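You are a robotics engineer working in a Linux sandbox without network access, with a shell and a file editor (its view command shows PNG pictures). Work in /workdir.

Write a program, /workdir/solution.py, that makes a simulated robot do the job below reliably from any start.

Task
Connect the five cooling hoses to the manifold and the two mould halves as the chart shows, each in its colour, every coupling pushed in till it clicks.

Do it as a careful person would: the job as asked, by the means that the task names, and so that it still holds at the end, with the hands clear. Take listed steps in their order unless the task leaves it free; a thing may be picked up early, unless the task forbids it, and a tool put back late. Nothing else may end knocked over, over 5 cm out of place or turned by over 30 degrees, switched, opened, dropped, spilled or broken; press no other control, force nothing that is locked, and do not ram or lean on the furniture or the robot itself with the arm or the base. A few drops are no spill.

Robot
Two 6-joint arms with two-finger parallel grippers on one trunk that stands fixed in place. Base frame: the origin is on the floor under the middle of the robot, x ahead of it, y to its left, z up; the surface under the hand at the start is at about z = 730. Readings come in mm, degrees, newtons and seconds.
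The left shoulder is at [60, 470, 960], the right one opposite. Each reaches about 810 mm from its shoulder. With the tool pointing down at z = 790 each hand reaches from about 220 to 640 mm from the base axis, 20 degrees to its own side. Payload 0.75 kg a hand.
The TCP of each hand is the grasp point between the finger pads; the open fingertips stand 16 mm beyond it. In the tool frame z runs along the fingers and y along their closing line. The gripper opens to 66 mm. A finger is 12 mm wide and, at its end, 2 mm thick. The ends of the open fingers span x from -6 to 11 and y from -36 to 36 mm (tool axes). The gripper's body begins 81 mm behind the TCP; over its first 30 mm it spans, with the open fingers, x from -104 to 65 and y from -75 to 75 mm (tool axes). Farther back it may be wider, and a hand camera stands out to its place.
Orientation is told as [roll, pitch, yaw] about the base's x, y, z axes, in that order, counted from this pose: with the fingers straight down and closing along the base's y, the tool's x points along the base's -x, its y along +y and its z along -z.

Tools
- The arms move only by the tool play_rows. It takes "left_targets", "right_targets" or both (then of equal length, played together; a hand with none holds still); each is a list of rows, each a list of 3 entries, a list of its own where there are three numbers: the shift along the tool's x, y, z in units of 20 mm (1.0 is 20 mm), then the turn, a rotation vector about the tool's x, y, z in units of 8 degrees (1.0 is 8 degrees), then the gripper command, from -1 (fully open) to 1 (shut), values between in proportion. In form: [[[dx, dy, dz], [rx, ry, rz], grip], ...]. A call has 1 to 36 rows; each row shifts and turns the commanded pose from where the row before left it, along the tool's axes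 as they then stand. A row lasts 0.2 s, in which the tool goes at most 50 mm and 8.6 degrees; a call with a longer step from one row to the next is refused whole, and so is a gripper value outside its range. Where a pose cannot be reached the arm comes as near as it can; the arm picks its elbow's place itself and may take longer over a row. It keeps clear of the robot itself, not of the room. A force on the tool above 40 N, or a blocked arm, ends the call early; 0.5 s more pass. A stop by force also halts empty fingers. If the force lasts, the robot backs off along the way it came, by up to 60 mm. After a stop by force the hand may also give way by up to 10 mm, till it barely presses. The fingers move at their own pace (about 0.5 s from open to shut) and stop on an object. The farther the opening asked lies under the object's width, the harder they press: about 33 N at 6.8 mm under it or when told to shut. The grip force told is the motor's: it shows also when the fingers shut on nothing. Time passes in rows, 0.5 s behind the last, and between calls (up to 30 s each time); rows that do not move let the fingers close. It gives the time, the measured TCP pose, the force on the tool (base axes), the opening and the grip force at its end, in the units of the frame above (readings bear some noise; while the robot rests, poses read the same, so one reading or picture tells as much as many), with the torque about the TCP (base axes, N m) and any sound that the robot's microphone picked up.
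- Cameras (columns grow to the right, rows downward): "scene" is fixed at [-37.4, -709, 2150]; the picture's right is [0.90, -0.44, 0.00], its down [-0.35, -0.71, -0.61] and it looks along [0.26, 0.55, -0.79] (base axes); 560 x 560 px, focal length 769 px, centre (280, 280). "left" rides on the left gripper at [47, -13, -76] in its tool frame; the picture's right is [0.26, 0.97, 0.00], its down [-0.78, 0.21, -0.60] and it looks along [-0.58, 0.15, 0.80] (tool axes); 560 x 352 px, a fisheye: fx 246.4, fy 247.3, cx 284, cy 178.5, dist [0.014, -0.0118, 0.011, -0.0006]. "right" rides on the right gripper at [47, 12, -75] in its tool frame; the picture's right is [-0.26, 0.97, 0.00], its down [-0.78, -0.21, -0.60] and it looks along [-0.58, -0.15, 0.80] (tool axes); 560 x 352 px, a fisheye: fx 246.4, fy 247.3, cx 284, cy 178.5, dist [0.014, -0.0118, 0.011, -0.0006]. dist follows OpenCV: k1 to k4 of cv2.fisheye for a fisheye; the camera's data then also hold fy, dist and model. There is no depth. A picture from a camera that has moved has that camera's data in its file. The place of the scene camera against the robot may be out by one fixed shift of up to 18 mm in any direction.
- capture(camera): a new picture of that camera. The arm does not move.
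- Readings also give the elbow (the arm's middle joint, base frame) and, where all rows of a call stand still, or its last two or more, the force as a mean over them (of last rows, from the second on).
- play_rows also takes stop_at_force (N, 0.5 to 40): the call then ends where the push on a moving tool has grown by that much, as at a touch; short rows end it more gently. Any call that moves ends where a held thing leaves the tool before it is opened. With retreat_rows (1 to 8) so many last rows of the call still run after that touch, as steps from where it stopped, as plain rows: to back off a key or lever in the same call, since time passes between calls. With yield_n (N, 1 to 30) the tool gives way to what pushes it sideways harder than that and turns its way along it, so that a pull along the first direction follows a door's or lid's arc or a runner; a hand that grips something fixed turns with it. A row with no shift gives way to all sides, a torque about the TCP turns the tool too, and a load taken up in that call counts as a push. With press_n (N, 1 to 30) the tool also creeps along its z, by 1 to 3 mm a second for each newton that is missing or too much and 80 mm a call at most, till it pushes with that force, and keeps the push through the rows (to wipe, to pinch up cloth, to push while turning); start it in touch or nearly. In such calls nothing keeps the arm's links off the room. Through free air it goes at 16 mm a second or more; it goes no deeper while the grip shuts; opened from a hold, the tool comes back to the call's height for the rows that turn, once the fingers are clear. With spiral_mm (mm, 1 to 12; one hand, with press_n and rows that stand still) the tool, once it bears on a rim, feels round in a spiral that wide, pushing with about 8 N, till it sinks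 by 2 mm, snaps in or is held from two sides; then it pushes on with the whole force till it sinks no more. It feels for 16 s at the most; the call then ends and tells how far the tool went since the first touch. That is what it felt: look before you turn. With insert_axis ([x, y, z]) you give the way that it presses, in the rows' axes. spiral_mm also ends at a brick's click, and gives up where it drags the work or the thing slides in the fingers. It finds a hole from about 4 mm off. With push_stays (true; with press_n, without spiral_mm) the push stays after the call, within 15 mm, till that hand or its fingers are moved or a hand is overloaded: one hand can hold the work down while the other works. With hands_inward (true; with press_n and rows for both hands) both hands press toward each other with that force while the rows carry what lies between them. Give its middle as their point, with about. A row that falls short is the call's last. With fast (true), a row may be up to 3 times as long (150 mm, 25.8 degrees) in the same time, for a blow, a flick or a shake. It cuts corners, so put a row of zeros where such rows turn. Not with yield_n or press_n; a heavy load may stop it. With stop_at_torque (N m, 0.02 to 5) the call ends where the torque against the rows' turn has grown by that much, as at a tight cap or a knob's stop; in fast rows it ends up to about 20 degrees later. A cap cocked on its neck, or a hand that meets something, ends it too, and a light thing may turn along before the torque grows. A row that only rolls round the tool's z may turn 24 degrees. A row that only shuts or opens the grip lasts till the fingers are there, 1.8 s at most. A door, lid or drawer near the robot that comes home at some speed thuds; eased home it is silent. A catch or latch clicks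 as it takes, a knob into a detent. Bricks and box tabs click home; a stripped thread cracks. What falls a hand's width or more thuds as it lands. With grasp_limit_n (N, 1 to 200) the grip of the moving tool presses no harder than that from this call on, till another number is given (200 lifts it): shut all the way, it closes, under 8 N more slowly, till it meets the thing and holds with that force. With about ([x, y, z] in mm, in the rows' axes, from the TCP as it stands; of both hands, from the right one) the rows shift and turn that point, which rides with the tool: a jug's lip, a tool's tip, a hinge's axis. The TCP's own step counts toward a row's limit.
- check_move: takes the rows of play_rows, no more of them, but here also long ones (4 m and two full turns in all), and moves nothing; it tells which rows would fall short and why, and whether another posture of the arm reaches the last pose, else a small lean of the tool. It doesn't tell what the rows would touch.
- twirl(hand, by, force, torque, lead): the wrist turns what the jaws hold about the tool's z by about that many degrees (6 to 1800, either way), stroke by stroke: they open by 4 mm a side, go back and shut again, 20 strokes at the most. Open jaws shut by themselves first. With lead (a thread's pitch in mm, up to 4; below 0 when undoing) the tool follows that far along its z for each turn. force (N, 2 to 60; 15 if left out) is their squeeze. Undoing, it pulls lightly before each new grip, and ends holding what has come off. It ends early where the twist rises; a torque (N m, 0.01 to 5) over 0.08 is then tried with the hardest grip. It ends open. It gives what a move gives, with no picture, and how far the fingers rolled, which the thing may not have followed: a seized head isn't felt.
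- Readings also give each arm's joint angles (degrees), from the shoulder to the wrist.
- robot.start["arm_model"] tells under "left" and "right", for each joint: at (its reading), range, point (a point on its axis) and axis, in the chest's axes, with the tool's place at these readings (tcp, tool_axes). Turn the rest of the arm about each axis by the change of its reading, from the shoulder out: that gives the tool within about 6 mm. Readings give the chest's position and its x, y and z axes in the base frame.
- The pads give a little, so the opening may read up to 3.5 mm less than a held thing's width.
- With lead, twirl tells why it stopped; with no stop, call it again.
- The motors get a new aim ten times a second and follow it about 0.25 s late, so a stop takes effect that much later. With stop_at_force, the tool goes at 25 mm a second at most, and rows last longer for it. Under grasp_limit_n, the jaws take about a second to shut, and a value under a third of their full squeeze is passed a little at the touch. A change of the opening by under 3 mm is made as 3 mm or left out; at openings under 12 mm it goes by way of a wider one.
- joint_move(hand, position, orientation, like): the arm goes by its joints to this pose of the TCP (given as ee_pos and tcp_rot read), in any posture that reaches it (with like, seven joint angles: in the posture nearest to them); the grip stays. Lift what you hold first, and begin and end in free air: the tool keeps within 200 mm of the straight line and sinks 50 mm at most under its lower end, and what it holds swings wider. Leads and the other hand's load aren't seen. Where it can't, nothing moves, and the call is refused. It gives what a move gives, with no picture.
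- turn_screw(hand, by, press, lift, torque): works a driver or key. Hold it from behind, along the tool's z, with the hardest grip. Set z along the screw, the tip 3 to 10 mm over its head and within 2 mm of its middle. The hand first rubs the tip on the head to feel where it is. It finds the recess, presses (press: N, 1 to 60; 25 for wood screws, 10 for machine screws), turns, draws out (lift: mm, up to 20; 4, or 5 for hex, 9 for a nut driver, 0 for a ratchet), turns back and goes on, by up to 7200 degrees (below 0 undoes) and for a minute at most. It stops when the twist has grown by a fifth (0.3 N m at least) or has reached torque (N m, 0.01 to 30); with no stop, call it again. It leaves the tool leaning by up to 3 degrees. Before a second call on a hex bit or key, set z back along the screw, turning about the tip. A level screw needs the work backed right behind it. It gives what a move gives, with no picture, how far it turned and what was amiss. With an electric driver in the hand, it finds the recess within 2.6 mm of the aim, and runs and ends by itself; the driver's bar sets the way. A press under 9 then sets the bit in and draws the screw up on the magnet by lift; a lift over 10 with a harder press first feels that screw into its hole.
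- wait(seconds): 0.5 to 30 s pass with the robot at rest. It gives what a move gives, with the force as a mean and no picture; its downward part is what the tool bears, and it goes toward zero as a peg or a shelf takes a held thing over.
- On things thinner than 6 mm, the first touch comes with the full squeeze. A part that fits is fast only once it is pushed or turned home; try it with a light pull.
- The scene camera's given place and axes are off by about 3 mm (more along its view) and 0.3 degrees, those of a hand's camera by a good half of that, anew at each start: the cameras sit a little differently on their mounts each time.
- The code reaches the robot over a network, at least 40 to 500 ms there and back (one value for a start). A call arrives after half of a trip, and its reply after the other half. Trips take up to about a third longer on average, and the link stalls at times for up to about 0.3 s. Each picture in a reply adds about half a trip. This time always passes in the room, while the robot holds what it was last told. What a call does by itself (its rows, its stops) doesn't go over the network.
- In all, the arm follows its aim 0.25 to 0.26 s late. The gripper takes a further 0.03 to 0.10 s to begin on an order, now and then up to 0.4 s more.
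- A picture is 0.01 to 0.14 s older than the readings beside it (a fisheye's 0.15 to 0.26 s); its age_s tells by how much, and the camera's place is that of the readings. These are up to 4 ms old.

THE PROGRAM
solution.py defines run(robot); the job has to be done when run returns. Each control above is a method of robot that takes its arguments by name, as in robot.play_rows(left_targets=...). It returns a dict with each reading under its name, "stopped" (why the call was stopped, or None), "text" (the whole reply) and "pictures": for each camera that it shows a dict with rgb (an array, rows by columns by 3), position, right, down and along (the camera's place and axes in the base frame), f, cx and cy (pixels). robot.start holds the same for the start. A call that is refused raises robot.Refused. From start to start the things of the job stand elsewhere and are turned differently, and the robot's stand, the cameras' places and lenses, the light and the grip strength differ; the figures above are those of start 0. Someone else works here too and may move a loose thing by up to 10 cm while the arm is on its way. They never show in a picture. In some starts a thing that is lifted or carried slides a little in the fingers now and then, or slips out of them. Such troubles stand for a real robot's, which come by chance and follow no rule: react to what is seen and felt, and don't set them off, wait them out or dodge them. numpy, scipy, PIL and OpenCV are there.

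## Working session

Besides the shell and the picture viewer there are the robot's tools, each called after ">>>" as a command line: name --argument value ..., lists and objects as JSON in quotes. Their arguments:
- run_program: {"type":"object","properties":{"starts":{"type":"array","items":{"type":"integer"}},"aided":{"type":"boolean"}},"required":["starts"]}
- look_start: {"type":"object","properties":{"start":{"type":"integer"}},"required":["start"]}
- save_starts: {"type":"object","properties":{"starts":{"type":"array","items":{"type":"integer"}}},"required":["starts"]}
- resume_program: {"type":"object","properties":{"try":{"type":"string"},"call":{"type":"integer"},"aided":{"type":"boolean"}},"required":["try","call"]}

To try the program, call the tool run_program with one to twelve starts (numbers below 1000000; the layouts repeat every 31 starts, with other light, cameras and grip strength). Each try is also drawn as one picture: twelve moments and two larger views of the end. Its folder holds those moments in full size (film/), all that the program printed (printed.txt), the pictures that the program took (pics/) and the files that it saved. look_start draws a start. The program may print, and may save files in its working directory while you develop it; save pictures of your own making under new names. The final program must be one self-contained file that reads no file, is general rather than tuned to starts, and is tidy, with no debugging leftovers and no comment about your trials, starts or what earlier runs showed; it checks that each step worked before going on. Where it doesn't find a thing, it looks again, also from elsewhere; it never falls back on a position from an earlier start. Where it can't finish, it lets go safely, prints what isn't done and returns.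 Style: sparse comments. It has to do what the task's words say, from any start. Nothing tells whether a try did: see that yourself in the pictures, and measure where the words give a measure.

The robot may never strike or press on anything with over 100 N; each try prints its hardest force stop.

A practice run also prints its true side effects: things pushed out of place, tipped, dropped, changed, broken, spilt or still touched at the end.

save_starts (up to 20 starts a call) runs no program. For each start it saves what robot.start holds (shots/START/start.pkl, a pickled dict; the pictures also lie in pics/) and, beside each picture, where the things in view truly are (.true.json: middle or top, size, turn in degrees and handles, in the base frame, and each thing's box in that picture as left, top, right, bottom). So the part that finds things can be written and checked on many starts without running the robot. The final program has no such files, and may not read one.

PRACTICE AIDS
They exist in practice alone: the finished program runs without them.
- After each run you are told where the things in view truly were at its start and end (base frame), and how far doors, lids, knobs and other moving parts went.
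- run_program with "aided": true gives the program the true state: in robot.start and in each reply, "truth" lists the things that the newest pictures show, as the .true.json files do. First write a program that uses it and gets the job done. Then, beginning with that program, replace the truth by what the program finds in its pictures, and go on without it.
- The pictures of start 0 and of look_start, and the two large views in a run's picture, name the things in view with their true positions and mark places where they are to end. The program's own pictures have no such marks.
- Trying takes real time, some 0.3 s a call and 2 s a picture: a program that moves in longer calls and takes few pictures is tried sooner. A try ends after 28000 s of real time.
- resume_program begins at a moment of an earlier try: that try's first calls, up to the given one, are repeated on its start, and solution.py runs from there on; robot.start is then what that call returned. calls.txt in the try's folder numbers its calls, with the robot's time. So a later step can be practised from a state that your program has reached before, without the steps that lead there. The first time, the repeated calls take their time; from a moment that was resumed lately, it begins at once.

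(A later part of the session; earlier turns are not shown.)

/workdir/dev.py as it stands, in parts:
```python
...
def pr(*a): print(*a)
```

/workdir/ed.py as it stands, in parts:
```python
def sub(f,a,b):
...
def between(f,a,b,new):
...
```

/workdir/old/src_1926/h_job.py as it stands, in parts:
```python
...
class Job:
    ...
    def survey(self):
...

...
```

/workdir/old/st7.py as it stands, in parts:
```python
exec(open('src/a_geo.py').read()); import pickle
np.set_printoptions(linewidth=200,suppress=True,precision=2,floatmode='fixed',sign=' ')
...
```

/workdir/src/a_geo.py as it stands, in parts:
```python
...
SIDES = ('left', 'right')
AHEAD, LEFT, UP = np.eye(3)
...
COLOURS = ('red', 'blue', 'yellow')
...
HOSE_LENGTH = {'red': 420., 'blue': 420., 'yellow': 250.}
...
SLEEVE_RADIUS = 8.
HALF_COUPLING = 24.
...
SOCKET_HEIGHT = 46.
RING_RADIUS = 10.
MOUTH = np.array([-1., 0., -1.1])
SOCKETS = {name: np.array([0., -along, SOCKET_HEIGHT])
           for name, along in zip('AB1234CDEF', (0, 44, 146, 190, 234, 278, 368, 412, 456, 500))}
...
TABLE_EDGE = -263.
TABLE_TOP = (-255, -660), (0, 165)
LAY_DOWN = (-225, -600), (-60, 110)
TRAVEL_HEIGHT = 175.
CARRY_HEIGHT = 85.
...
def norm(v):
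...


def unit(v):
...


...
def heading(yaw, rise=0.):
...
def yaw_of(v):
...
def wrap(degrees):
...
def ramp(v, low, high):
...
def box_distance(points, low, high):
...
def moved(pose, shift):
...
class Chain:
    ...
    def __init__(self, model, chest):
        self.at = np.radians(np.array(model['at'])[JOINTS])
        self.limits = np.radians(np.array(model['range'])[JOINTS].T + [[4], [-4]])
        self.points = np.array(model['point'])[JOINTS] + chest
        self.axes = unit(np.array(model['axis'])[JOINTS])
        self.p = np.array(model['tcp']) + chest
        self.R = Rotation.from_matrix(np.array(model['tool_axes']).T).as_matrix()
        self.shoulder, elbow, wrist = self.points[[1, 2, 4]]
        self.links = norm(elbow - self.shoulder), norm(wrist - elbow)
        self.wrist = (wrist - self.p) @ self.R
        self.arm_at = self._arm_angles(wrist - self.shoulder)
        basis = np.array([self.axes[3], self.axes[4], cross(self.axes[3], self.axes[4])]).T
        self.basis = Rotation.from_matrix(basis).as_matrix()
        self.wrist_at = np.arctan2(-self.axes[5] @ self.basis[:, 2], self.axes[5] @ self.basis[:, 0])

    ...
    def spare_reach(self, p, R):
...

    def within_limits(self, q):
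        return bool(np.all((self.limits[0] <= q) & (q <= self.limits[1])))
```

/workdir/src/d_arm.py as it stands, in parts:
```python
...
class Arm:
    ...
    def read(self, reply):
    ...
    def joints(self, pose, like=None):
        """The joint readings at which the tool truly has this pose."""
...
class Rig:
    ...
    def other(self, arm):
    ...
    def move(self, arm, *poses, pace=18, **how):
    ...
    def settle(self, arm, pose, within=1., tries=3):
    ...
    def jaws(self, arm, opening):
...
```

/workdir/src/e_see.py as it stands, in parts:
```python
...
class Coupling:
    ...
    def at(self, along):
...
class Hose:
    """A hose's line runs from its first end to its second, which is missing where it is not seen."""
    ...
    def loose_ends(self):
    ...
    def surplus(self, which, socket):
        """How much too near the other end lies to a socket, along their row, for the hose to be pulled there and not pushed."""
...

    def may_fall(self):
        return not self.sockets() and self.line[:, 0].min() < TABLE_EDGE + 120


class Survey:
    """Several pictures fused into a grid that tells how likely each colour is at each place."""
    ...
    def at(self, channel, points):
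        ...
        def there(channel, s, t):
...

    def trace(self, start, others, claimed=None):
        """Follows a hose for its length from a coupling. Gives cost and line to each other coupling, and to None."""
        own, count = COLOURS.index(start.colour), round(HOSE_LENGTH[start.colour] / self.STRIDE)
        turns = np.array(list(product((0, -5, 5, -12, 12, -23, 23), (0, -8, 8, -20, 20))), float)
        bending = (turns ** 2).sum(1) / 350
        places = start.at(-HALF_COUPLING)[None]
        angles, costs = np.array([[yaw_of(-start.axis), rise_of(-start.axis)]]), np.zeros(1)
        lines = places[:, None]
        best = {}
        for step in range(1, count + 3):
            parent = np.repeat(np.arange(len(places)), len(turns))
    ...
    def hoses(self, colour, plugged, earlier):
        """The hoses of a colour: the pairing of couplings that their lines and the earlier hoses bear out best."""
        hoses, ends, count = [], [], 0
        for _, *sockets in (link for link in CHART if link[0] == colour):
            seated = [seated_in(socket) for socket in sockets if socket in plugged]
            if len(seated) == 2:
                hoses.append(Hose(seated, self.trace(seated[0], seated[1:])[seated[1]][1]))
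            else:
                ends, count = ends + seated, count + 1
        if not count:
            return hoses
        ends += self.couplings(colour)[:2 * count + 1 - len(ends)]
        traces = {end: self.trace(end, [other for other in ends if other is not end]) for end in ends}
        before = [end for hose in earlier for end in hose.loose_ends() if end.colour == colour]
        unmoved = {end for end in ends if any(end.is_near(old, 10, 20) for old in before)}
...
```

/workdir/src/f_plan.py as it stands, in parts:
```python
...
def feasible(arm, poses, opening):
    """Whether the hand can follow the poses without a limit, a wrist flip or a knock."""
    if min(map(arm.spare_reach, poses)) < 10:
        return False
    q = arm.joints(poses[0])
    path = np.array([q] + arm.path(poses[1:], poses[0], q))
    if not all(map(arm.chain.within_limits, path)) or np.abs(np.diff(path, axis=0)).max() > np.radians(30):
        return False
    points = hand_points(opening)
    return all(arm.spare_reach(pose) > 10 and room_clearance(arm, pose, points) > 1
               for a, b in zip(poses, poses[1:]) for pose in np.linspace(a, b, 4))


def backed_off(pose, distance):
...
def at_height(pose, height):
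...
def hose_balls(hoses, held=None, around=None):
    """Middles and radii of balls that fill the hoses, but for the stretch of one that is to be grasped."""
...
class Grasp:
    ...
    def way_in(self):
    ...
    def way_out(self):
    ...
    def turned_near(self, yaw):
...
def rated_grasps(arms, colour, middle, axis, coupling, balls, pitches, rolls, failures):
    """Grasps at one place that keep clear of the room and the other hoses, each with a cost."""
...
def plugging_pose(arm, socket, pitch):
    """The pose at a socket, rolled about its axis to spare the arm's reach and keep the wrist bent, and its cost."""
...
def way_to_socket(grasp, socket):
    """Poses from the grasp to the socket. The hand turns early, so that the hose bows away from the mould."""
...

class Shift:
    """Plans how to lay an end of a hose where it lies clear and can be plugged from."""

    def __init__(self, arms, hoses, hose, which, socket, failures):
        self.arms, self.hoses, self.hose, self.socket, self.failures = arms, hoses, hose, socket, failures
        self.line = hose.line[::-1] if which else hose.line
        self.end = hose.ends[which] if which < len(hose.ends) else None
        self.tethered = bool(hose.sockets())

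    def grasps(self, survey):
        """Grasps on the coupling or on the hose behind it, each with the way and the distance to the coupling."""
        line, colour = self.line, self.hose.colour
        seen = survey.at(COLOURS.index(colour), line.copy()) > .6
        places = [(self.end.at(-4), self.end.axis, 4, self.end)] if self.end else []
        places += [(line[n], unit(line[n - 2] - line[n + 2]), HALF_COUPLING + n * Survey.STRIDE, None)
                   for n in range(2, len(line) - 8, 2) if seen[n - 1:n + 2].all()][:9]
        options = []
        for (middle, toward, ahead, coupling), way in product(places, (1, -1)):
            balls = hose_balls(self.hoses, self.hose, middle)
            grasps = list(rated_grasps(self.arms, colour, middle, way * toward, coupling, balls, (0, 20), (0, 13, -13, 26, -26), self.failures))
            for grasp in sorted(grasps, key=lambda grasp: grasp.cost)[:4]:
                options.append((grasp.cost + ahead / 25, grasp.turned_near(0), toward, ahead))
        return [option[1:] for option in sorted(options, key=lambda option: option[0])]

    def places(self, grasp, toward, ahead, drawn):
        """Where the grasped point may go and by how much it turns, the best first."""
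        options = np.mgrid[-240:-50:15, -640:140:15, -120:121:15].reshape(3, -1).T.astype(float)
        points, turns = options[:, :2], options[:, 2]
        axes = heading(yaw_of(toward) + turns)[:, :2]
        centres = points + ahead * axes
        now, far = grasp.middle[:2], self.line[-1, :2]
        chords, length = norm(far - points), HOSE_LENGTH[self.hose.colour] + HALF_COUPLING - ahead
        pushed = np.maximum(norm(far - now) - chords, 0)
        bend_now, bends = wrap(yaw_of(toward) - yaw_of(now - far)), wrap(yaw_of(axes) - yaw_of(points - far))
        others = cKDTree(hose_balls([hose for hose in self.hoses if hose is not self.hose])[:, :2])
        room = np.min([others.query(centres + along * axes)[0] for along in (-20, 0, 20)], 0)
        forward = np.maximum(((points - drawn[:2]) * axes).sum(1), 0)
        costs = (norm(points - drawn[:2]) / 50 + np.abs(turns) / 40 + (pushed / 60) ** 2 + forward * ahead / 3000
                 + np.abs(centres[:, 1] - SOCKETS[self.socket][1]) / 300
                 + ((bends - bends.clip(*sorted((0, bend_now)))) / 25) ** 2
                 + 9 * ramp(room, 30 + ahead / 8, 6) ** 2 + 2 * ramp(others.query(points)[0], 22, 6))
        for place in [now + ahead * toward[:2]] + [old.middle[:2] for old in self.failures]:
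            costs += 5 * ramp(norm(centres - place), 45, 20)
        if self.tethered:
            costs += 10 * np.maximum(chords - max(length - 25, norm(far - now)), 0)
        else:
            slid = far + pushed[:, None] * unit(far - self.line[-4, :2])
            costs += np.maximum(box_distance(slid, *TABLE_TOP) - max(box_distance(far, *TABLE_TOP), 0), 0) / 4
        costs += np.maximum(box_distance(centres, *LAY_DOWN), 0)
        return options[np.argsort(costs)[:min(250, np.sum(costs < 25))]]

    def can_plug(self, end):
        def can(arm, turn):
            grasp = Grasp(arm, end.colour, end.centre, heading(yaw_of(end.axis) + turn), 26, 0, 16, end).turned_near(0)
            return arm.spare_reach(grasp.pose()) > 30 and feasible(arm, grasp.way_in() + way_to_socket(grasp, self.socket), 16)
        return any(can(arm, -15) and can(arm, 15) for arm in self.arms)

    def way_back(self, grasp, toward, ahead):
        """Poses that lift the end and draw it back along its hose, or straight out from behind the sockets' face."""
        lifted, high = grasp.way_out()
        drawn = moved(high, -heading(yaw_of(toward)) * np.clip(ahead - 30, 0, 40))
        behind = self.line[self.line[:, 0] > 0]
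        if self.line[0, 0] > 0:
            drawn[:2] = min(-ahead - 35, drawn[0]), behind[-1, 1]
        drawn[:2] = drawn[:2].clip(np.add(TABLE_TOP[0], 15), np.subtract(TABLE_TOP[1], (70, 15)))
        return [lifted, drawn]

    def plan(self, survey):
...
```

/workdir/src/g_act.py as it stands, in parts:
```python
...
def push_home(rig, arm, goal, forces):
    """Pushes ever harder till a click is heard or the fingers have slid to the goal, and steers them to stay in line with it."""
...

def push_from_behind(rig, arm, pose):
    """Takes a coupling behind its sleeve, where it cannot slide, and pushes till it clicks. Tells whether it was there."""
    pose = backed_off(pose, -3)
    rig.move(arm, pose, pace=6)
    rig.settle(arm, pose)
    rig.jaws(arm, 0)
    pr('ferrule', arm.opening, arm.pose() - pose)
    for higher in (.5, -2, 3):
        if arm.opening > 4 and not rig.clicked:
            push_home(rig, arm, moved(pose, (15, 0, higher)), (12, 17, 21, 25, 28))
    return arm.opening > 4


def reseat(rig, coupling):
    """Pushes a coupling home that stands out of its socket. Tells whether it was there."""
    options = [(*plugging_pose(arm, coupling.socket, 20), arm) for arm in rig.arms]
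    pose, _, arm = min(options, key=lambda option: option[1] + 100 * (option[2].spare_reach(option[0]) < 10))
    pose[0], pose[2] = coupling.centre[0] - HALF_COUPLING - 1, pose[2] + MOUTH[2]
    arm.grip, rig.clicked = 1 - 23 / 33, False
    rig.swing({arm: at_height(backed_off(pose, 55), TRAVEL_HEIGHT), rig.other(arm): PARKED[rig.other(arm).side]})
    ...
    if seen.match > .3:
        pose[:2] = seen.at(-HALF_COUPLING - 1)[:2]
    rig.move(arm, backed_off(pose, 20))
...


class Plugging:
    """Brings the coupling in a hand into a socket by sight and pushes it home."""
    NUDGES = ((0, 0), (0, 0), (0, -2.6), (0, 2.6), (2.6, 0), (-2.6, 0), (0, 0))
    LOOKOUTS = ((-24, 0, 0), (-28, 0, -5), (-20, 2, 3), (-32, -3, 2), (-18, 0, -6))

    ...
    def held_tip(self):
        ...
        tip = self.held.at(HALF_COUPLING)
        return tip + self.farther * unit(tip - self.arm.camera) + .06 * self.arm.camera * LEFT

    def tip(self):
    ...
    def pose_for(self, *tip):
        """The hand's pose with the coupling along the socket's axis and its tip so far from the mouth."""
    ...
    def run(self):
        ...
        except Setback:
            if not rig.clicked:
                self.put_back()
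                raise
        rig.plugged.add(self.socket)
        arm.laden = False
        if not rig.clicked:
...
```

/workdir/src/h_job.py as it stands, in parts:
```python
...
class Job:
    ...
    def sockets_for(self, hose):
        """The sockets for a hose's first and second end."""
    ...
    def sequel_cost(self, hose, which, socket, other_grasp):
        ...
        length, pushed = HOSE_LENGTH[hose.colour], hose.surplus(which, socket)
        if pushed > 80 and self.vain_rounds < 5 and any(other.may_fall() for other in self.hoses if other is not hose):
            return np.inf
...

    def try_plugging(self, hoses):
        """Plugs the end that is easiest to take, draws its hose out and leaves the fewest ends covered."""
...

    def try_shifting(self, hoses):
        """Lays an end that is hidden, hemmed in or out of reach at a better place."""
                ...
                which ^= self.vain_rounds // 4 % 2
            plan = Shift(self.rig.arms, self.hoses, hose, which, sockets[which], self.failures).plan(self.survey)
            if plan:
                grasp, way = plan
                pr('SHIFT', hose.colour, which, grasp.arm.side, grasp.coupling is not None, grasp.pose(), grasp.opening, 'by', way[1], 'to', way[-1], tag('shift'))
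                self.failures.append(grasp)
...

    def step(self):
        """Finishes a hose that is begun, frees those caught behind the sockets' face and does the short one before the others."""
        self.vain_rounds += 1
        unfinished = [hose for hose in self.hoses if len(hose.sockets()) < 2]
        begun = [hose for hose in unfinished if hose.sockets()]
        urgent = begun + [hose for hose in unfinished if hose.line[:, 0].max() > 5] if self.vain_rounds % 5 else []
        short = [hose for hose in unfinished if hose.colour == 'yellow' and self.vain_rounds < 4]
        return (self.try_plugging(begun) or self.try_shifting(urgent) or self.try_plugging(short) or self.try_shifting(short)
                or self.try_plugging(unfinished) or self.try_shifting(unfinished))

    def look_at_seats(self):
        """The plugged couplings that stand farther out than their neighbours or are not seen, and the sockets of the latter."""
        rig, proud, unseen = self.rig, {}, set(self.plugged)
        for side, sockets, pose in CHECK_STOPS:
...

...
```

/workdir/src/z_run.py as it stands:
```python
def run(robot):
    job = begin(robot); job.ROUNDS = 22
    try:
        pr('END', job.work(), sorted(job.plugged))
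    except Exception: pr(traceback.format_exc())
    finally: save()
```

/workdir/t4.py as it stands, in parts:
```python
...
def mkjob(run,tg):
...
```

```bash
cd /workdir && cp -r src old/src_0045 && cat ed.py && cat > /tmp/e1.py <<'E'
exec(open('/workdir/ed.py').read())
sub('a_geo.py', ".T + [[4], [-4]])", ".T + [[1], [-1]])")
sub('a_geo.py', """    def within_limits(self, q):
        return bool(np.all((self.limits[0] <= q) & (q <= self.limits[1])))""",
"""    def well_within_limits(self, q):
        return np.minimum(q - self.limits[0], self.limits[1] - q).min() > np.radians(4)""")
sub('f_plan.py', "all(map(arm.chain.within_limits, path))", "arm.chain.well_within_limits(path)")
sub('a_geo.py', "MOUTH = np.array([-1., 0., -1.1])", "MOUTH = np.array([-1., 0., -.4])")
sub('g_act.py', "NUDGES = ((0, 0), (0, 0), (0, -2.6), (0, 2.6), (2.6, 0), (-2.6, 0), (0, 0))", "NUDGES = ((0, 0), (0, 1), (0, 2.6), (0, -2.6), (2.6, 0), (-2.6, 0), (0, 0))")
sub('g_act.py', "+ .06 * self.arm.camera * LEFT", "+ .03 * self.arm.camera * LEFT")
between('g_act.py', "def push_from_behind(", "def reseat(", '''def push_from_behind(rig, arm, rear):
    """Takes the hose at a coupling's rear, where the fingers cannot slide, and pushes till it clicks. Tells whether it was there."""
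    for back, higher in ((4, 0), (-2, -2.5), (7, 2.5)):
        if rig.clicked:
            break
        pose = backed_off(moved(rear, -back * AHEAD), -3)
        rig.jaws(arm, 23)
        rig.move(arm, pose, pace=6)
        rig.settle(arm, pose)
        rig.jaws(arm, 0)
        pr('ferrule', arm.opening, arm.pose() - pose)
        if arm.opening < 4:
            return False
        push_home(rig, arm, moved(pose, (15 + back, 0, higher)), (12, 17, 21, 25, 28))
    return True


''')
sub('g_act.py', "coupling.centre[0] - HALF_COUPLING - 1, pose[2] + MOUTH[2]", "coupling.centre[0] - HALF_COUPLING, pose[2] + MOUTH[2]")
sub('g_act.py', "pose[:2] = seen.at(-HALF_COUPLING - 1)[:2]", "pose[:2] = seen.at(-HALF_COUPLING)[:2]")
sub('g_act.py', """        if not rig.clicked:
            behind = min(self.tip()[0], 8.5) - 2 * HALF_COUPLING
            rig.jaws(arm, 23)
            push_from_behind(rig, arm, np.r_[self.mouth + behind * AHEAD, self.pose_for(0, 0, 0)[3:]])
""", """        rear = self.mouth + (min(self.tip()[0], 7) - 2 * HALF_COUPLING) * AHEAD
        push_from_behind(rig, arm, np.r_[rear, self.pose_for(0, 0, 0)[3:]])
""")
# finished hoses by halves
sub('e_see.py', "hoses.append(Hose(seated, self.trace(seated[0], seated[1:])[seated[1]][1]))",
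    "there, back = (self.trace(end, [], share=.5)[None][1] for end in seated)\n                hoses.append(Hose(seated, np.vstack([there, back[::-1]])))")
sub('e_see.py', "def trace(self, start, others, claimed=None):", "def trace(self, start, others, claimed=None, share=1):")
sub('e_see.py', "round(HOSE_LENGTH[start.colour] / self.STRIDE)", "round(share * HOSE_LENGTH[start.colour] / self.STRIDE)")
sub('e_see.py', """
    def may_fall(self):
        return not self.sockets() and self.line[:, 0].min() < TABLE_EDGE + 120
""", "")
sub('h_job.py', " and any(other.may_fall() for other in self.hoses if other is not hose):", ":")
between('f_plan.py', "class Shift:", "    def can_plug(", '''class Shift:
    """Plans how to lay an end of a hose where it lies clear and can be plugged from."""

    def __init__(self, arms, hoses, hose, which, socket, failures):
        self.arms, self.hoses, self.hose, self.socket, self.failures = arms, hoses, hose, socket, failures
        self.line = hose.line[::-1] if which else hose.line
        self.end = hose.ends[which] if which < len(hose.ends) else None
        self.far, self.tethered = self.line[-1, :2], bool(hose.sockets())

    def grasps(self, survey):
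        """Grasps on the coupling or on the hose behind it, each with the way and the distance to the coupling."""
        line, colour = self.line, self.hose.colour
        outermost = line[:, 0] if self.end else np.minimum.accumulate(line[::-1, 0])[::-1]
        seen = (survey.at(COLOURS.index(colour), line.copy()) > .6) & (outermost > TABLE_EDGE)
        places = [(self.end.at(-4), self.end.axis, 4, self.end)] if self.end else []
        places += [(line[n], unit(line[n - 2] - line[n + 2]), HALF_COUPLING + n * Survey.STRIDE, None)
                   for n in range(2, len(line) - 8 - 4 * self.tethered, 2) if seen[n - 1:n + 2].all()][:9]
        options = []
        for (middle, toward, ahead, coupling), way in product(places, (1, -1)):
            balls = hose_balls(self.hoses, self.hose, middle)
            grasps = list(rated_grasps(self.arms, colour, middle, way * toward, coupling, balls, (0, 20), (0, 13, -13, 26, -26), self.failures))
            for grasp in sorted(grasps, key=lambda grasp: grasp.cost)[:4]:
                options.append((grasp.cost + ahead / 25, grasp.turned_near(0), toward, ahead))
        return [option[1:] for option in sorted(options, key=lambda option: option[0])]

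    def leash(self, grasp, ahead):
        """How far the hand may go from a plugged other end."""
        return max(HOSE_LENGTH[grasp.colour] - ahead, norm(self.far - grasp.middle[:2]) + 5) if self.tethered else np.inf

    def places(self, grasp, toward, ahead, drawn):
        """Where the grasped point may go and by how much it turns, the best first."""
        options = np.mgrid[-240:-50:15, -640:140:15, -120:121:15].reshape(3, -1).T.astype(float)
        points, turns = options[:, :2], options[:, 2]
        axes = heading(yaw_of(toward) + turns)[:, :2]
        centres = points + ahead * axes
        now, far = grasp.middle[:2], self.far
        chords = norm(far - points)
        bend_now, bends = wrap(yaw_of(toward) - yaw_of(now - far)), wrap(yaw_of(axes) - yaw_of(points - far))
        others = cKDTree(hose_balls([hose for hose in self.hoses if hose is not self.hose])[:, :2])
        room = np.min([others.query(centres + along * axes)[0] for along in (-20, 0, 20)], 0)
        forward = np.maximum(((points - drawn[:2]) * axes).sum(1), 0)
        costs = (norm(points - drawn[:2]) / 70 + np.abs(turns) / 40 + forward * max(ahead - 100, 0) / 3000
                 + np.abs(centres[:, 1] - SOCKETS[self.socket][1]) / 300
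                 + ((bends - bends.clip(*sorted((0, bend_now)))) / 25) ** 2
                 + 9 * ramp(room, 30 + ahead / 8, 6) ** 2 + 2 * ramp(others.query(points)[0], 22, 6)
                 + np.maximum(box_distance(centres, *LAY_DOWN), 0) + 99 * (chords > self.leash(grasp, ahead)))
        for place in [now + ahead * toward[:2]] + [old.middle[:2] for old in self.failures]:
            costs += 5 * ramp(norm(centres - place), 45, 20)
        if self.tethered:
            # A plugged hose that is laid down slack springs straight, out over the table's edge.
            aside = (centres[:, 1] - far[1]) * np.sign(SOCKETS[self.socket][1] - far[1])
            slack = np.maximum(.82 * HOSE_LENGTH[grasp.colour] - np.abs(aside), 0)
            costs += (slack / 30) ** 2 + 7 * (aside < 0) + 3 * ramp(centres[:, 0], -160, -225)
        else:
            pushed = np.maximum(norm(far - now) - chords, 0)
            slid = far + pushed[:, None] * unit(far - self.line[-4, :2])
            costs += (pushed / 50) ** 2 + np.maximum(box_distance(slid, *TABLE_TOP) - max(box_distance(far, *TABLE_TOP), 0), 0) / 4
        return options[np.argsort(costs)[:min(250, np.sum(costs < 30))]]

''')
s=open('/workdir/src/f_plan.py').read()
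s=s[:s.index("    def way_back(")]+'''    def aloft(self, pose, grasp, ahead):
        """The pose so high that the drooping end clears the other hoses, as far as a plugged other end allows."""
        rise = np.sqrt(max(self.leash(grasp, ahead) ** 2 - norm(pose[:2] - self.far) ** 2, 0))
        return at_height(pose, max(CARRY_HEIGHT, min(45 + .75 * ahead, TRAVEL_HEIGHT, SOCKET_HEIGHT + rise)))

    def way_back(self, grasp, toward, ahead):
        """Poses that lift the end and draw it back from under other hoses, or straight out from behind the sockets' face."""
        lifted, drawn = grasp.way_out()
        drawn = moved(drawn, -heading(yaw_of(toward)) * min(ahead + 10, 75) * (grasp.coupling is None))
        behind = self.line[self.line[:, 0] > 0]
        if self.line[0, 0] > 0:
            drawn[:2] = min(-ahead - 35, drawn[0]), behind[-1, 1]
        drawn[:2] = drawn[:2].clip(np.add(TABLE_TOP[0], 15), np.subtract(TABLE_TOP[1], (70, 15)))
        drawn[2] = max(lifted[2], self.aloft(drawn, grasp, ahead)[2])
        return [lifted, drawn]

    def plan(self, survey):
        """A grasp and the poses to follow with it, or None."""
        def possible(grasp, ahead, way):
            return (all(norm(pose[:2] - self.far) <= self.leash(grasp, ahead) for pose in way)
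                    and feasible(grasp.arm, grasp.way_in(), grasp.opening) and feasible(grasp.arm, grasp.way_in() + way, 16))

        options = ((grasp, toward, ahead, self.way_back(grasp, toward, ahead)) for grasp, toward, ahead in self.grasps(survey))
        second_best = None
        for grasp, toward, ahead, (lifted, drawn) in islice((o for o in options if possible(o[0], *o[2:])), 6):
            for place in self.places(grasp, toward, ahead, drawn):
                axis = heading(yaw_of(toward) + place[2])
                useful = self.can_plug(Coupling(grasp.colour, np.r_[place[:2], SLEEVE_RADIUS] + ahead * axis, axis))
                down = np.r_[place[:2], 30, drawn[3] + place[2], drawn[4:]]
                way = [lifted, drawn, self.aloft(down, grasp, ahead), down]
                if (useful or not second_best) and possible(grasp, ahead, way):
                    second_best = grasp, way
                    if useful:
                        return grasp, way
        return second_best
'''
open('/workdir/src/f_plan.py','w').write(s)
between('h_job.py', "    def try_shifting(", "            plan = Shift(", '''    def leading_end(self, hose):
        """Which end of a hose to move: one behind the sockets' face, else the one that pulls it to its sockets."""
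        if len(hose.loose_ends()) < 2:
            return 1
        sockets = self.sockets_for(hose)
        return min((0, 1), key=lambda n: hose.surplus(n, sockets[n]) - 1000 * (hose.ends[n].centre[0] > 0))

    def is_hemmed_in(self, hose):
        loops = hose_balls([other for other in self.hoses if len(other.sockets()) == 2])
        return len(hose.ends) == 2 and np.any(norm(loops[:, :2] - hose.ends[self.leading_end(hose)].centre[:2]) < 30)

    def try_shifting(self, hoses):
        """Lays an end that is hidden, hemmed in or out of reach at a better place."""
        for hose in hoses:
            sockets, which = self.sockets_for(hose), self.leading_end(hose)
            if len(hose.loose_ends()) == 2:
                which ^= self.vain_rounds // 4 % 2
''')
between('h_job.py', "    def step(self):", "    def look_at_seats(", '''    def step(self):
        """Takes the hoses in this order: begun, behind the sockets' face, the short one, hemmed in by loops, the rest."""
        self.vain_rounds += 1
        unfinished = [hose for hose in self.hoses if len(hose.sockets()) < 2]
        begun = [hose for hose in unfinished if hose.sockets()]
        urgent = begun + [hose for hose in unfinished if hose.line[:, 0].max() > 5] if self.vain_rounds % 5 else []
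        short = [hose for hose in unfinished if hose.colour == 'yellow' and self.vain_rounds < 4]
        hemmed_in = [hose for hose in unfinished if self.is_hemmed_in(hose) and self.vain_rounds < 3]
        for to_plug, to_shift in ((begun, urgent), (short, short), (hemmed_in, hemmed_in), (unfinished, unfinished)):
            if self.try_plugging(to_plug) or self.try_shifting(to_shift):
                return

''')
sub('h_job.py', "'by', way[1], 'to', way[-1]", "'by', way[1], way[2][2], 'to', way[-1]")
E
python3 /tmp/e1.py && sh mk.sh src/z_run.py && cat t4.py dev.py
```

```text
def sub(f,a,b):
    f='/workdir/src/'+f; s=open(f).read(); assert s.count(a)==1,(f,a,s.count(a)); open(f,'w').write(s.replace(a,b))
def between(f,a,b,new):
    f='/workdir/src/'+f; s=open(f).read(); i=s.index(a); j=s.index(b,i) if b else len(s); open(f,'w').write(s[:i]+new+s[j:])
# offline planning: t4.py run:surveytag ...
exec(open('t5.py').read().split("if __name__")[0])
def tag(n): return ''
def show(j): pass
class Done(Exception): pass
def pick(rig,g): raise Done
_L={}
def mkjob(run,tg):
    if run not in _L: _L.clear(); _L[run]=rawlog(run)
    L=_L[run]; idx=[i for i,e in enumerate(L) if e[0]=='capture' and e[3]['tag']=='survey_'+tg][:8]
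    class R: start=L[0][2]
    job=Job(R); vars(job.rig.calibration).update(L[min(idx[-1]+1,len(L)-1)][3]['cal'])
    job.plugged|=L[idx[0]][3]['job']['plugged']; job.vain_rounds=L[idx[0]][3]['job']['vain_rounds']
    job.survey=Survey([view_at(L,i) for i in idx]); job.hoses=[h for c in COLOURS for h in job.survey.hoses(c,job.plugged,[])]
    for h in job.hoses:
        if len(h.sockets())<2: pr('  ', h.colour, h.sure, *['%s %.0f m%.2f' % (e.socket or e.centre, yaw_of(e.axis), e.match) for e in h.ends], h.line[-1] if len(h.ends) < 2 else '')
    return job
if __name__=='__main__':
  ims=[]
  for a in sys.argv[1:]:
    print('==',a); job=mkjob(*a.split(':')); t=time.time()
    try: print(job.step())
    except Done: pass
    print('time %.1f'%(time.time()-t)); ims.append(cv2.resize(topview(job.survey,job.hoses),None,fx=.6,fy=.6,interpolation=cv2.INTER_AREA))
  mont(ims,3,'v/a.png',sys.argv[1:])
import glob,pickle,sys,time
for f in sorted(glob.glob('/workdir/src/[a-w]_*.py')): exec(compile(open(f).read(),f,'exec'))
from mont import mont
np.set_printoptions(linewidth=200,suppress=True,precision=1)
def told(o,h): return np.array(o[h+'_ee_pos']),Rotation.from_euler('xyz',o[h+'_tcp_rot'],degrees=True).as_matrix()@TOOL_DOWN
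def old_views(run):
    L=pickle.load(open(run+'/log.pkl','rb')); st=L[0][2]
    K={h:Chain(st['arm_model'][h],np.array(st['chest position'])) for h in SIDES}; cal=Calibration(K); out=[]
    for e in L:
        n,k,o=e[:3]
        if n!='capture': last=o; continue
        h=k['camera']
        if h=='scene': continue
        q=K[h].ik(*told(last,h),np.radians(np.array(last[h+'_joint angles'])[JOINTS]))
        v=View(o['pictures'][h],told(last,h),last[h+'_gripper_width']); v.rgb=o['pictures'][h]['rgb']; v.side=h; v.q=q; v.truth=o.get('truth')
        v.before=cal.place(v,h,q).project(cal.RINGS)
        v.seen=cal.observe(v,h,q); out.append(v)
    return cal,out
def overlay(v):
    im=v.rgb[...,::-1].copy(); cs,_=cv2.findContours(v.free.astype(np.uint8),cv2.RETR_LIST,cv2.CHAIN_APPROX_NONE); cv2.drawContours(im,cs,-1,(0,255,0),1)
    for m,s,p in v.rings(): cv2.circle(im,tuple(np.int32(m+.5)),int(s/2+3),dict(grey=(255,255,255),red=(0,0,255),blue=(255,0,0))[p],1)
    for n,u in zip(SOCKETS,v.project(Calibration.RINGS)): cv2.circle(im,tuple(np.int32(u+.5)),1,(0,255,0) if n in v.seen else (255,0,255),-1)
    return im
def mapim(v):
    return np.clip(v.maps@np.array([[0,0,255],[255,60,0],[0,255,255]],np.float32),0,255).astype(np.uint8)
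def load(run):
    L=pickle.load(open((run if '/' in run else 'runs/'+run)+'/log.pkl','rb'))
    for n,k,o,m in L:
        if n=='capture':
            for d in o['pictures'].values(): d['rgb']=cv2.imdecode(d['rgb'],1)
    return L
def views(run,upto=10**9):
    L=load(run); st=L[0][2]
    cal=Calibration({h:Chain(st['arm_model'][h],np.array(st['chest position'])) for h in SIDES}); arms={h:Arm(h,cal,st) for h in SIDES}; out=[]
    base=L[0][3].get('base',0)
    if L[0][3].get('cal'): vars(cal).update(L[0][3]['cal'])
    for i,(n,k,o,m) in enumerate(L[:upto]):
        if n!='capture':
            for a in arms.values(): a.read(o)
            continue
        a=arms[k['camera']]; d=o['pictures'][a.side]
        v=View(d,a.told,a.opening); v.rgb=d['rgb']; v.side=a.side; v.q=a.q; v.truth=o.get('truth'); v.call=i+base; v.meta=m; v.tag=m['tag']; v.lean=m['arms'][a.side]['lean']
        v.before=cal.place(v,a.side,a.q).project(cal.RINGS); v.plugged=m.get('job',{}).get('plugged',set()); v.sockets=v.seen=cal.observe(v,a.side,a.q,v.plugged); out.append(v)
    return cal,out
def topview(sv,hoses=(),k=3):
    g=np.moveaxis(np.maximum(sv.grid[...,0],.0),0,-1)
    im=np.clip(g@np.array([[0,0,255],[255,60,0],[0,255,255]],np.float32),0,255).astype(np.uint8)
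    im=cv2.resize(im[::-1,::-1],None,fx=k,fy=k)
    px=lambda p: np.int32((np.array(sv.SHAPE[:2])-.5-(p[...,:2]-sv.LOW[:2])/3)*k)[...,::-1]
    for h in hoses:
        col=dict(red=(180,180,255),blue=(255,220,150),yellow=(255,255,255))[h.colour]
        cv2.polylines(im,[px(h.line)],False,col,1)
        for a in h.ends: cv2.arrowedLine(im,tuple(px(a.at(-24))),tuple(px(a.at(24))),(255,0,255),1)
    return im
def pr(*a): print(*a)
```

```bash
cd /workdir && python3 t4.py 027_start46:4 027_start46:10 027_start46:11 027_start46:14 027_start46:15 027_start46:16 027_start46:17 027_start62:1 027_start62:2 027_start62:9 027_start62:13 027_start62:14 027_start45:3 027_start53:1 027_start46:3 2>&1 | cut -c1-220
```

```text
== 027_start46:4
   red True [-61.2   8.6   8.5] 89 m1.06 [ -56.4 -457.8    8. ] -90 m0.54 
   red True [-100.8 -354.1    7.5] -83 m1.06 [-183.   104.1    8.1] 102 m1.06 
   blue True [-168.6 -136.4    8. ] 94 m1.05 [-110.  -598.9    8.2] -84 m0.84 
   blue True [-193.3   70.9    8.3] 88 m1.05 [-216.2 -394.     8.2] -93 m1.01 
  option red [('4', ('left', 3.0), inf), ('F', None, 0.0)] covers 1.0 cost 4.0
SHIFT red 1 left False [ -59.8 -392.7    8.8  -85.6   20.    13. ] 22.0 by [ -90.7 -301.    93.   -85.6   20.     0. ] 93.0 to [-180.  -415.    30.   -85.6   20.     0. ] 
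time 1.0
== 027_start46:10
   red True [-61.6   8.9   8. ] 89 m0.83 [ -57.2 -458.5    8.1] -90 m0.52 
  option red [('4', None, inf), ('F', None, 1.7)] covers 0.0 cost 1.5
SHIFT red 1 left False [ -64.1 -352.5    8.8  -87.    20.    13. ] 22.0 by [ -88.9 -259.4  123.   -87.    20.     0. ] 123.0 to [-150. -385.   30. -102.   20.    0.] 
time 0.6
== 027_start46:11
   red True [-34.5  17.3   6.5] 56 m0.88 [-104.5 -408.     6.9] -62 m0.54 
  option red [('4', None, inf), ('F', None, 4.0)] covers 0.0 cost 3.0
SHIFT red 1 left False [-155.  -316.     7.7  -74.3   20.     0. ] 22.0 by [-180.4 -225.7  123.   -74.3   20.     0. ] 123.0 to [-225.  -340.    30.   -74.3   20.     0. ] 
time 0.6
== 027_start46:14
   red True F 0 m1.00 [-109.8 -144.     8.7] 74 m0.98 
  option red [('4', None, 0.0)] covers 0.0 cost 3.0
SHIFT red 1 left False [-134.8 -245.2    7.8   78.7   21.1    0. ] 22.0 by [-153.3 -338.2  123.    78.7   20.     0. ] 120.73598279526793 to [-120.  -205.    30.    78.7   20.     0. ] 
time 0.7
== 027_start46:15
   red True F 0 m1.00 [-176.8 -242.2   12.4]
  option red [] covers 0.0 cost 10.3
SHIFT red 1 left False [-212.4 -291.6    7.9   63.3   24.     0. ] 22.0 by [-240.  -378.5  108.    63.3   20.     0. ] 85.0 to [-120.  -175.    30.    63.3   20.     0. ] 
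time 0.6
== 027_start46:16
   red True F 0 m1.00 [-308.7 -291.4   59.6]
  option red [] covers 0.0 cost 11.2
SHIFT red 1 right False [-220.2 -446.7   22.   158.     2.     0. ] 22.0 by [-148.9 -475.5  175.   158.    20.     0. ] 153.6076455661816 to [ -75. -340.   30.   98.   20.    0.] 
time 0.9
== 027_start46:17
   red True F 0 m1.00 [-425.2 -394.2    4. ]
  option red [] covers 0.0 cost 11.7
SHIFT red 1 right False [-219.7 -445.1   23.7  158.     6.     0. ] 22.0 by [-144.9 -475.3  175.   158.    20.     0. ] 153.42517151930363 to [ -75. -340.   30.   98.   20.    0.] 
time 0.9
== 027_start62:1
   red True [ -80.7 -376.2   10.8] -86 m1.06 [ 74.2 -90.4 109.6]
   red True [-144.1 -333.1   10. ] -97 m1.06 [-33.7 115.4  10.2] 65 m1.03 
   blue True [-197.8 -483.6   11.1] -91 m1.06 [-192.8  -18.    10.1] 88 m1.06 
   blue True [-222.3 -372.8   10.8] -91 m1.05 [-217.2   92.4   10.2] 89 m1.05 
   yellow True [-156.2  -61.6    9.6] 115 m1.07 [ -37.3 -331.9    9.6] -67 m1.07 
SHIFT red 1 left False [ -28.2 -130.     8.8   43.4   20.   -13. ] 22.0 by [-239.  -106.3  175.    43.4   20.     0. ] 175.0 to [-165.  -130.    30.    73.4   20.     0. ] 
time 0.7
== 027_start62:2
   red True [-169.4 -389.1   10.6] -90 m1.06 [-82.   58.6  10.1] 61 m1.06 
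   red True [-193.  -322.6   11.2] -106 m1.06 [-82.7 129.6   9.9] 80 m0.94 
   blue True [-197.4  -17.4    9.4] 85 m1.06 [-199.9 -483.6   11.5] -90 m1.06 
   blue True [-221.8 -373.    10.5] -90 m1.06 [-217.    92.8    9.8] 89 m1.05 
   yellow True [-154.5 -373.8   10.3] -75 m1.06 [-189.5  -82.4   10.4] 91 m1.06 
  option yellow [('E', None, 0.0), ('D', ('left', 15.0), inf)] covers 0.0 cost 4.6
SHIFT yellow 0 left False [-181.4 -274.    16.8  -84.1    5.5   13. ] 22.0 by [-201.9 -195.4  123.   -84.1    0.     0. ] 123.0 to [-135.  -265.    30.   -84.1    0.     0. ] 
time 0.5
== 027_start62:9
   red True [-184.9 -394.5   10.1] -102 m1.06 [-87.1  60.4   9.8] 78 m1.06 
   blue True C 0 m1.00 [-210.9  -19.8    8.8] 90 m1.06 
   blue True [-225.1 -370.1    9.7] -83 m1.06 [-218.8   93.8    9.1] 87 m1.05 
  option blue [('2', None, 0.0)] covers 0.0 cost 4.1
SHIFT blue 1 left False [-206.3 -102.6    7.7  -84.    20.     0. ] 22.0 by [-200.5 -158.5  108.   -84.    20.     0. ] 108.0 to [-150. -100.   30.  -84.   20.    0.] 
time 0.6
== 027_start62:13
   red True [-184.8 -394.4    9.9] -102 m1.06 [-87.   60.7   9.5] 78 m1.06 
  option red [('F', None, 3.0), ('4', ('left', 1.5), inf)] covers 0.0 cost 3.4
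SHIFT red 0 right True [-184.  -390.6    7.9 -102.     0.9    0. ] 30.0 by [-183.8 -389.8   85.  -102.     0.     0. ] 85.0 to [-150. -490.   30. -102.    0.    0.] 
time 1.3
== 027_start62:14
   red True 4 0 m1.00 [-296.9 -208.4  148.6]
  option red [] covers 0.0 cost 11.3
SHIFT red 1 left False [-233.1 -278.9   17.9  178.7    2.     0. ] 22.0 by [-156.2 -280.6  175.   178.7   20.     0. ] 175.0 to [ -60.  -340.    30.   253.7   20.     0. ] 
time 0.6
== 027_start45:3
   red True [-116.7 -146.6    9.6] 92 m1.06 [ -13.7 -600.1   11.7] -72 m1.06 
   red True [-101.3   29.3    8.7] 78 m1.06 [-154.1 -433.2    9. ] -91 m1.06 
   blue True [-182.4  -81.5   10.2] 94 m1.06 [-205.6 -547.7    9.2] -94 m1.05 
   blue True [-135.5   93.6    8.5] 81 m1.06 [-216.9 -366.     9.1] -98 m1.05 
   yellow True E 0 m1.00 [-138.4 -242.9   10.2] 79 m1.06 
  option yellow [('D', None, 0.0)] covers 1.0 cost 5.3
SHIFT yellow 1 right False [-132.6 -383.8   19.9  110.1    7.1    0. ] 22.0 by [-104.5 -460.6  150.4  110.1   20.     0. ] 105.8006207965846 to [-120.  -385.    30.    95.1   20.     0. ] 
time 1.2
== 027_start53:1
   red True [ -98.6 -554.7    7.9] -92 m1.06 [-26.2 -93.4   6. ] 83 m1.06 
   red True [-59.6  25.5   2.8] 78 m1.06 [-132.6 -438.7    5.6] -99 m1.03 
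   blue True [-163.  -572.6    6.6] -90 m1.06 [-162.9 -102.7    7.6] 90 m0.69 
   blue True [-223.7 -354.6    6.5] -100 m0.97 [-136.2  107.5    2.1] 79 m0.92 
   yellow True [ -71.  -119.3    4.8] 92 m1.07 [  55.1 -327.1   13.7]
SHIFT yellow 1 left False [ -33.2 -285.5    9.3  -53.4   28.1   13. ] 22.0 by [-159.  -315.3  138.   -53.4   20.     0. ] 138.0 to [-195.  -325.    30.   -98.4   20.     0. ] 
time 0.6
== 027_start46:3
   red True [-165.4   94.     9.3] 116 m1.06 [  49.9 -272.2  106.7]
   red True [-62.1   8.6   9.1] 89 m1.06 [ -56.5 -457.7    8. ] -90 m0.55 
   blue True [-194.    70.6    8.9] 86 m1.05 [-215.8 -394.     7.6] -93 m0.99 
   blue True [-169.1 -136.3    8.3] 95 m1.04 [-109.4 -599.1    7.6] -83 m0.86 
SHIFT red 1 left False [ -29.9 -161.1   80.7  -51.7   18.3    0. ] 22.0 by [-199.  -198.7  168.   -51.7    0.     0. ] 168.0 to [-120.  -190.    30.   -81.7    0.     0. ] 
time 1.2
```

View /workdir/v/a.png

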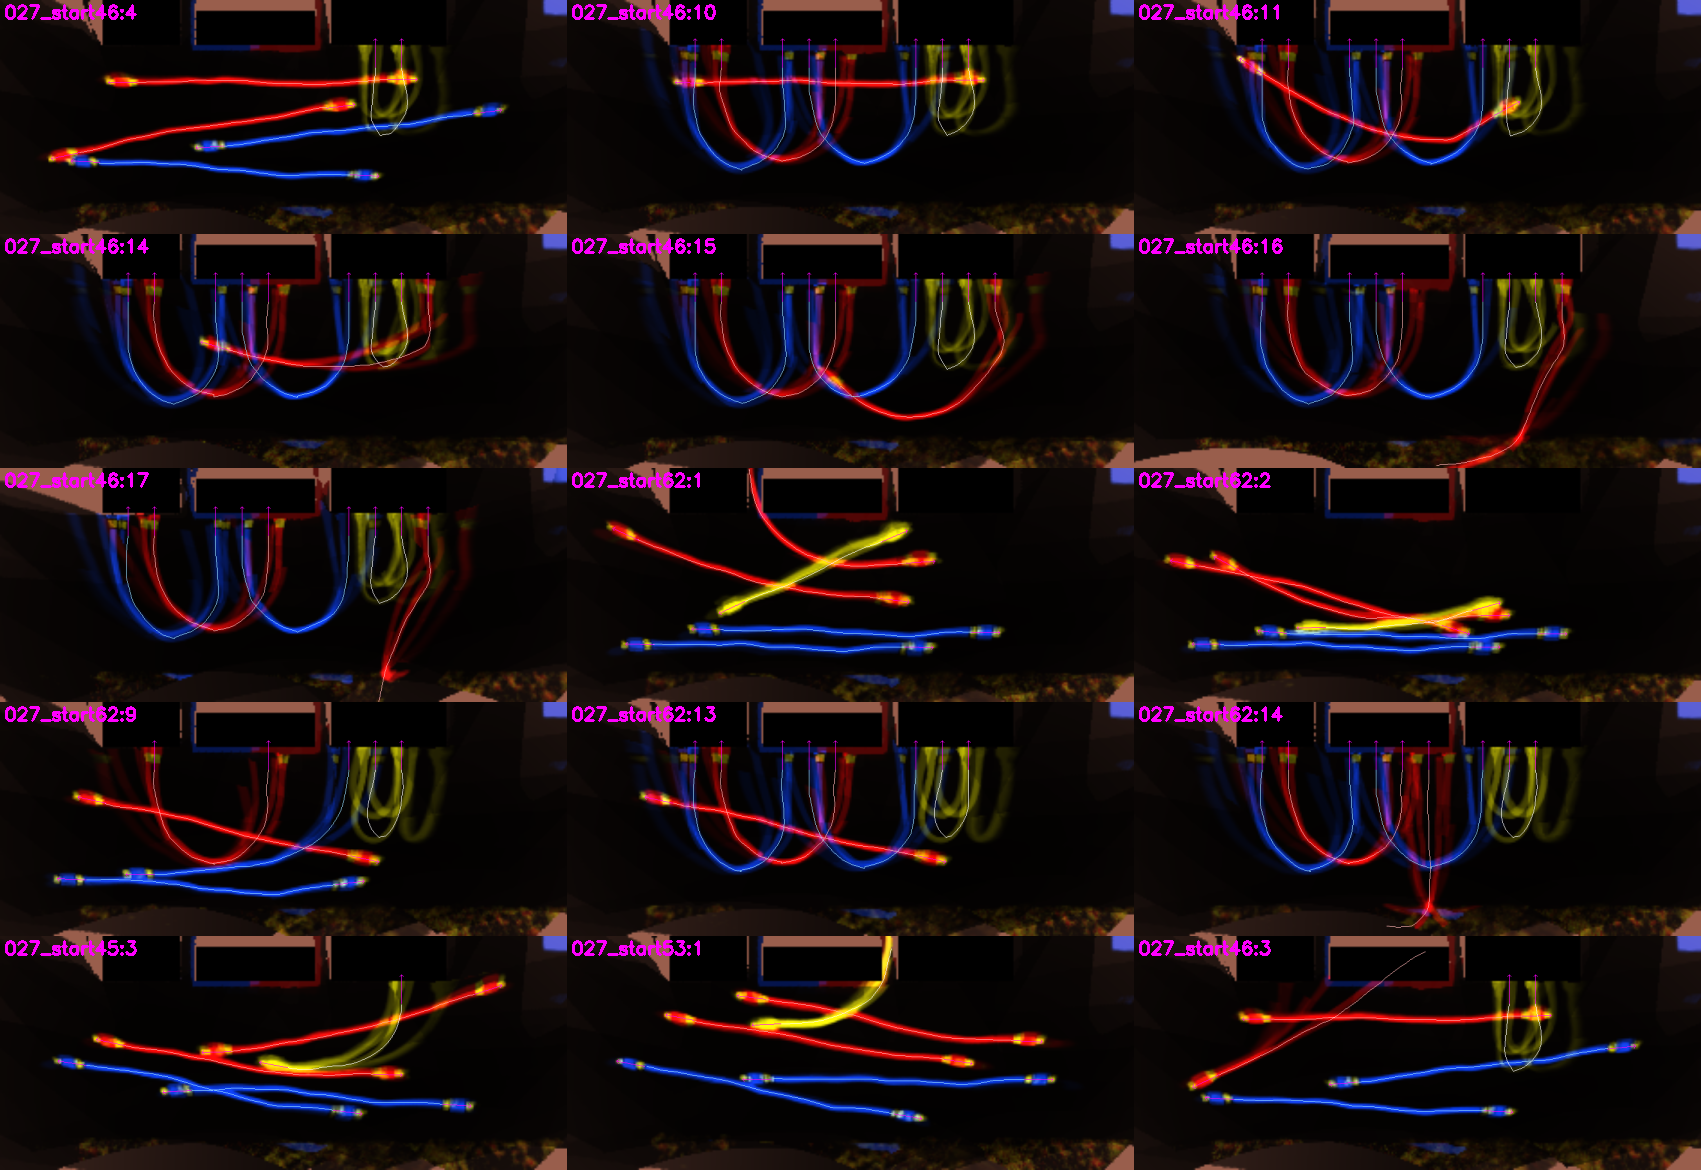

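```bash
cd /workdir && cat > t14.py <<'E'
exec(open('t4.py').read().split("if __name__")[0])
for a in sys.argv[1:]:
    job=mkjob(*a.split(':')); hose=[h for h in job.hoses if h.colour=='yellow'][0]; end=hose.ends[1]; socket='D'; arms=job.rig.arms
    balls=hose_balls(job.hoses,hose,end.centre)
    pitches, rolls = (20, 26, 33), (0, 7, -7, 14, -14, 20, -20)
    strains = {(arm, pitch): plugging_pose(arm, socket, pitch) for arm in arms for pitch in pitches}
    for (arm,p),(pose,s) in strains.items(): print(arm.side,p,pose,'%.1f'%s,'%.0f'%arm.spare_reach(pose))
    G=[]
    for along in (-4,-8,0):
        for g in rated_grasps(arms,end.colour,end.at(along),end.axis,end,balls,pitches,rolls,[]):
            c=g.cost; g.cost+=abs(along+4)/3+(g.pitch-20)/5+strains[g.arm,g.pitch][1]; G.append((g.cost,c,along,g.turned_near(70)))
    for side in SIDES:
      for t,c,al,g in sorted([g for g in G if g[3].arm.side==side],key=lambda g:g[0])[:8]:
        print(side,'%.1f %.1f'%(t,c),al,g.pitch,g.roll,g.opening,np.degrees(g.arm.joints(g.pose())),feasible(g.arm,g.way_in(),16),feasible(g.arm,g.way_in()+way_to_socket(g,socket),16))
E
python3 t14.py 027_start45:3 027_start62:4 027_start53:4 2>&1 | cut -c1-200
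```

```text
Traceback (most recent call last):
  File "/workdir/t14.py", line 1, in <module>
    exec(open('t4.py').read().split("if __name__")[0])
    ~~~~^^^^^^^^^^^^^^^^^^^^^^^^^^^^^^^^^^^^^^^^^^^^^^
  File "<string>", line 2
    exec(open('t5.py').read().split("
                                    ^
SyntaxError: unterminated string literal (detected at line 2)
```

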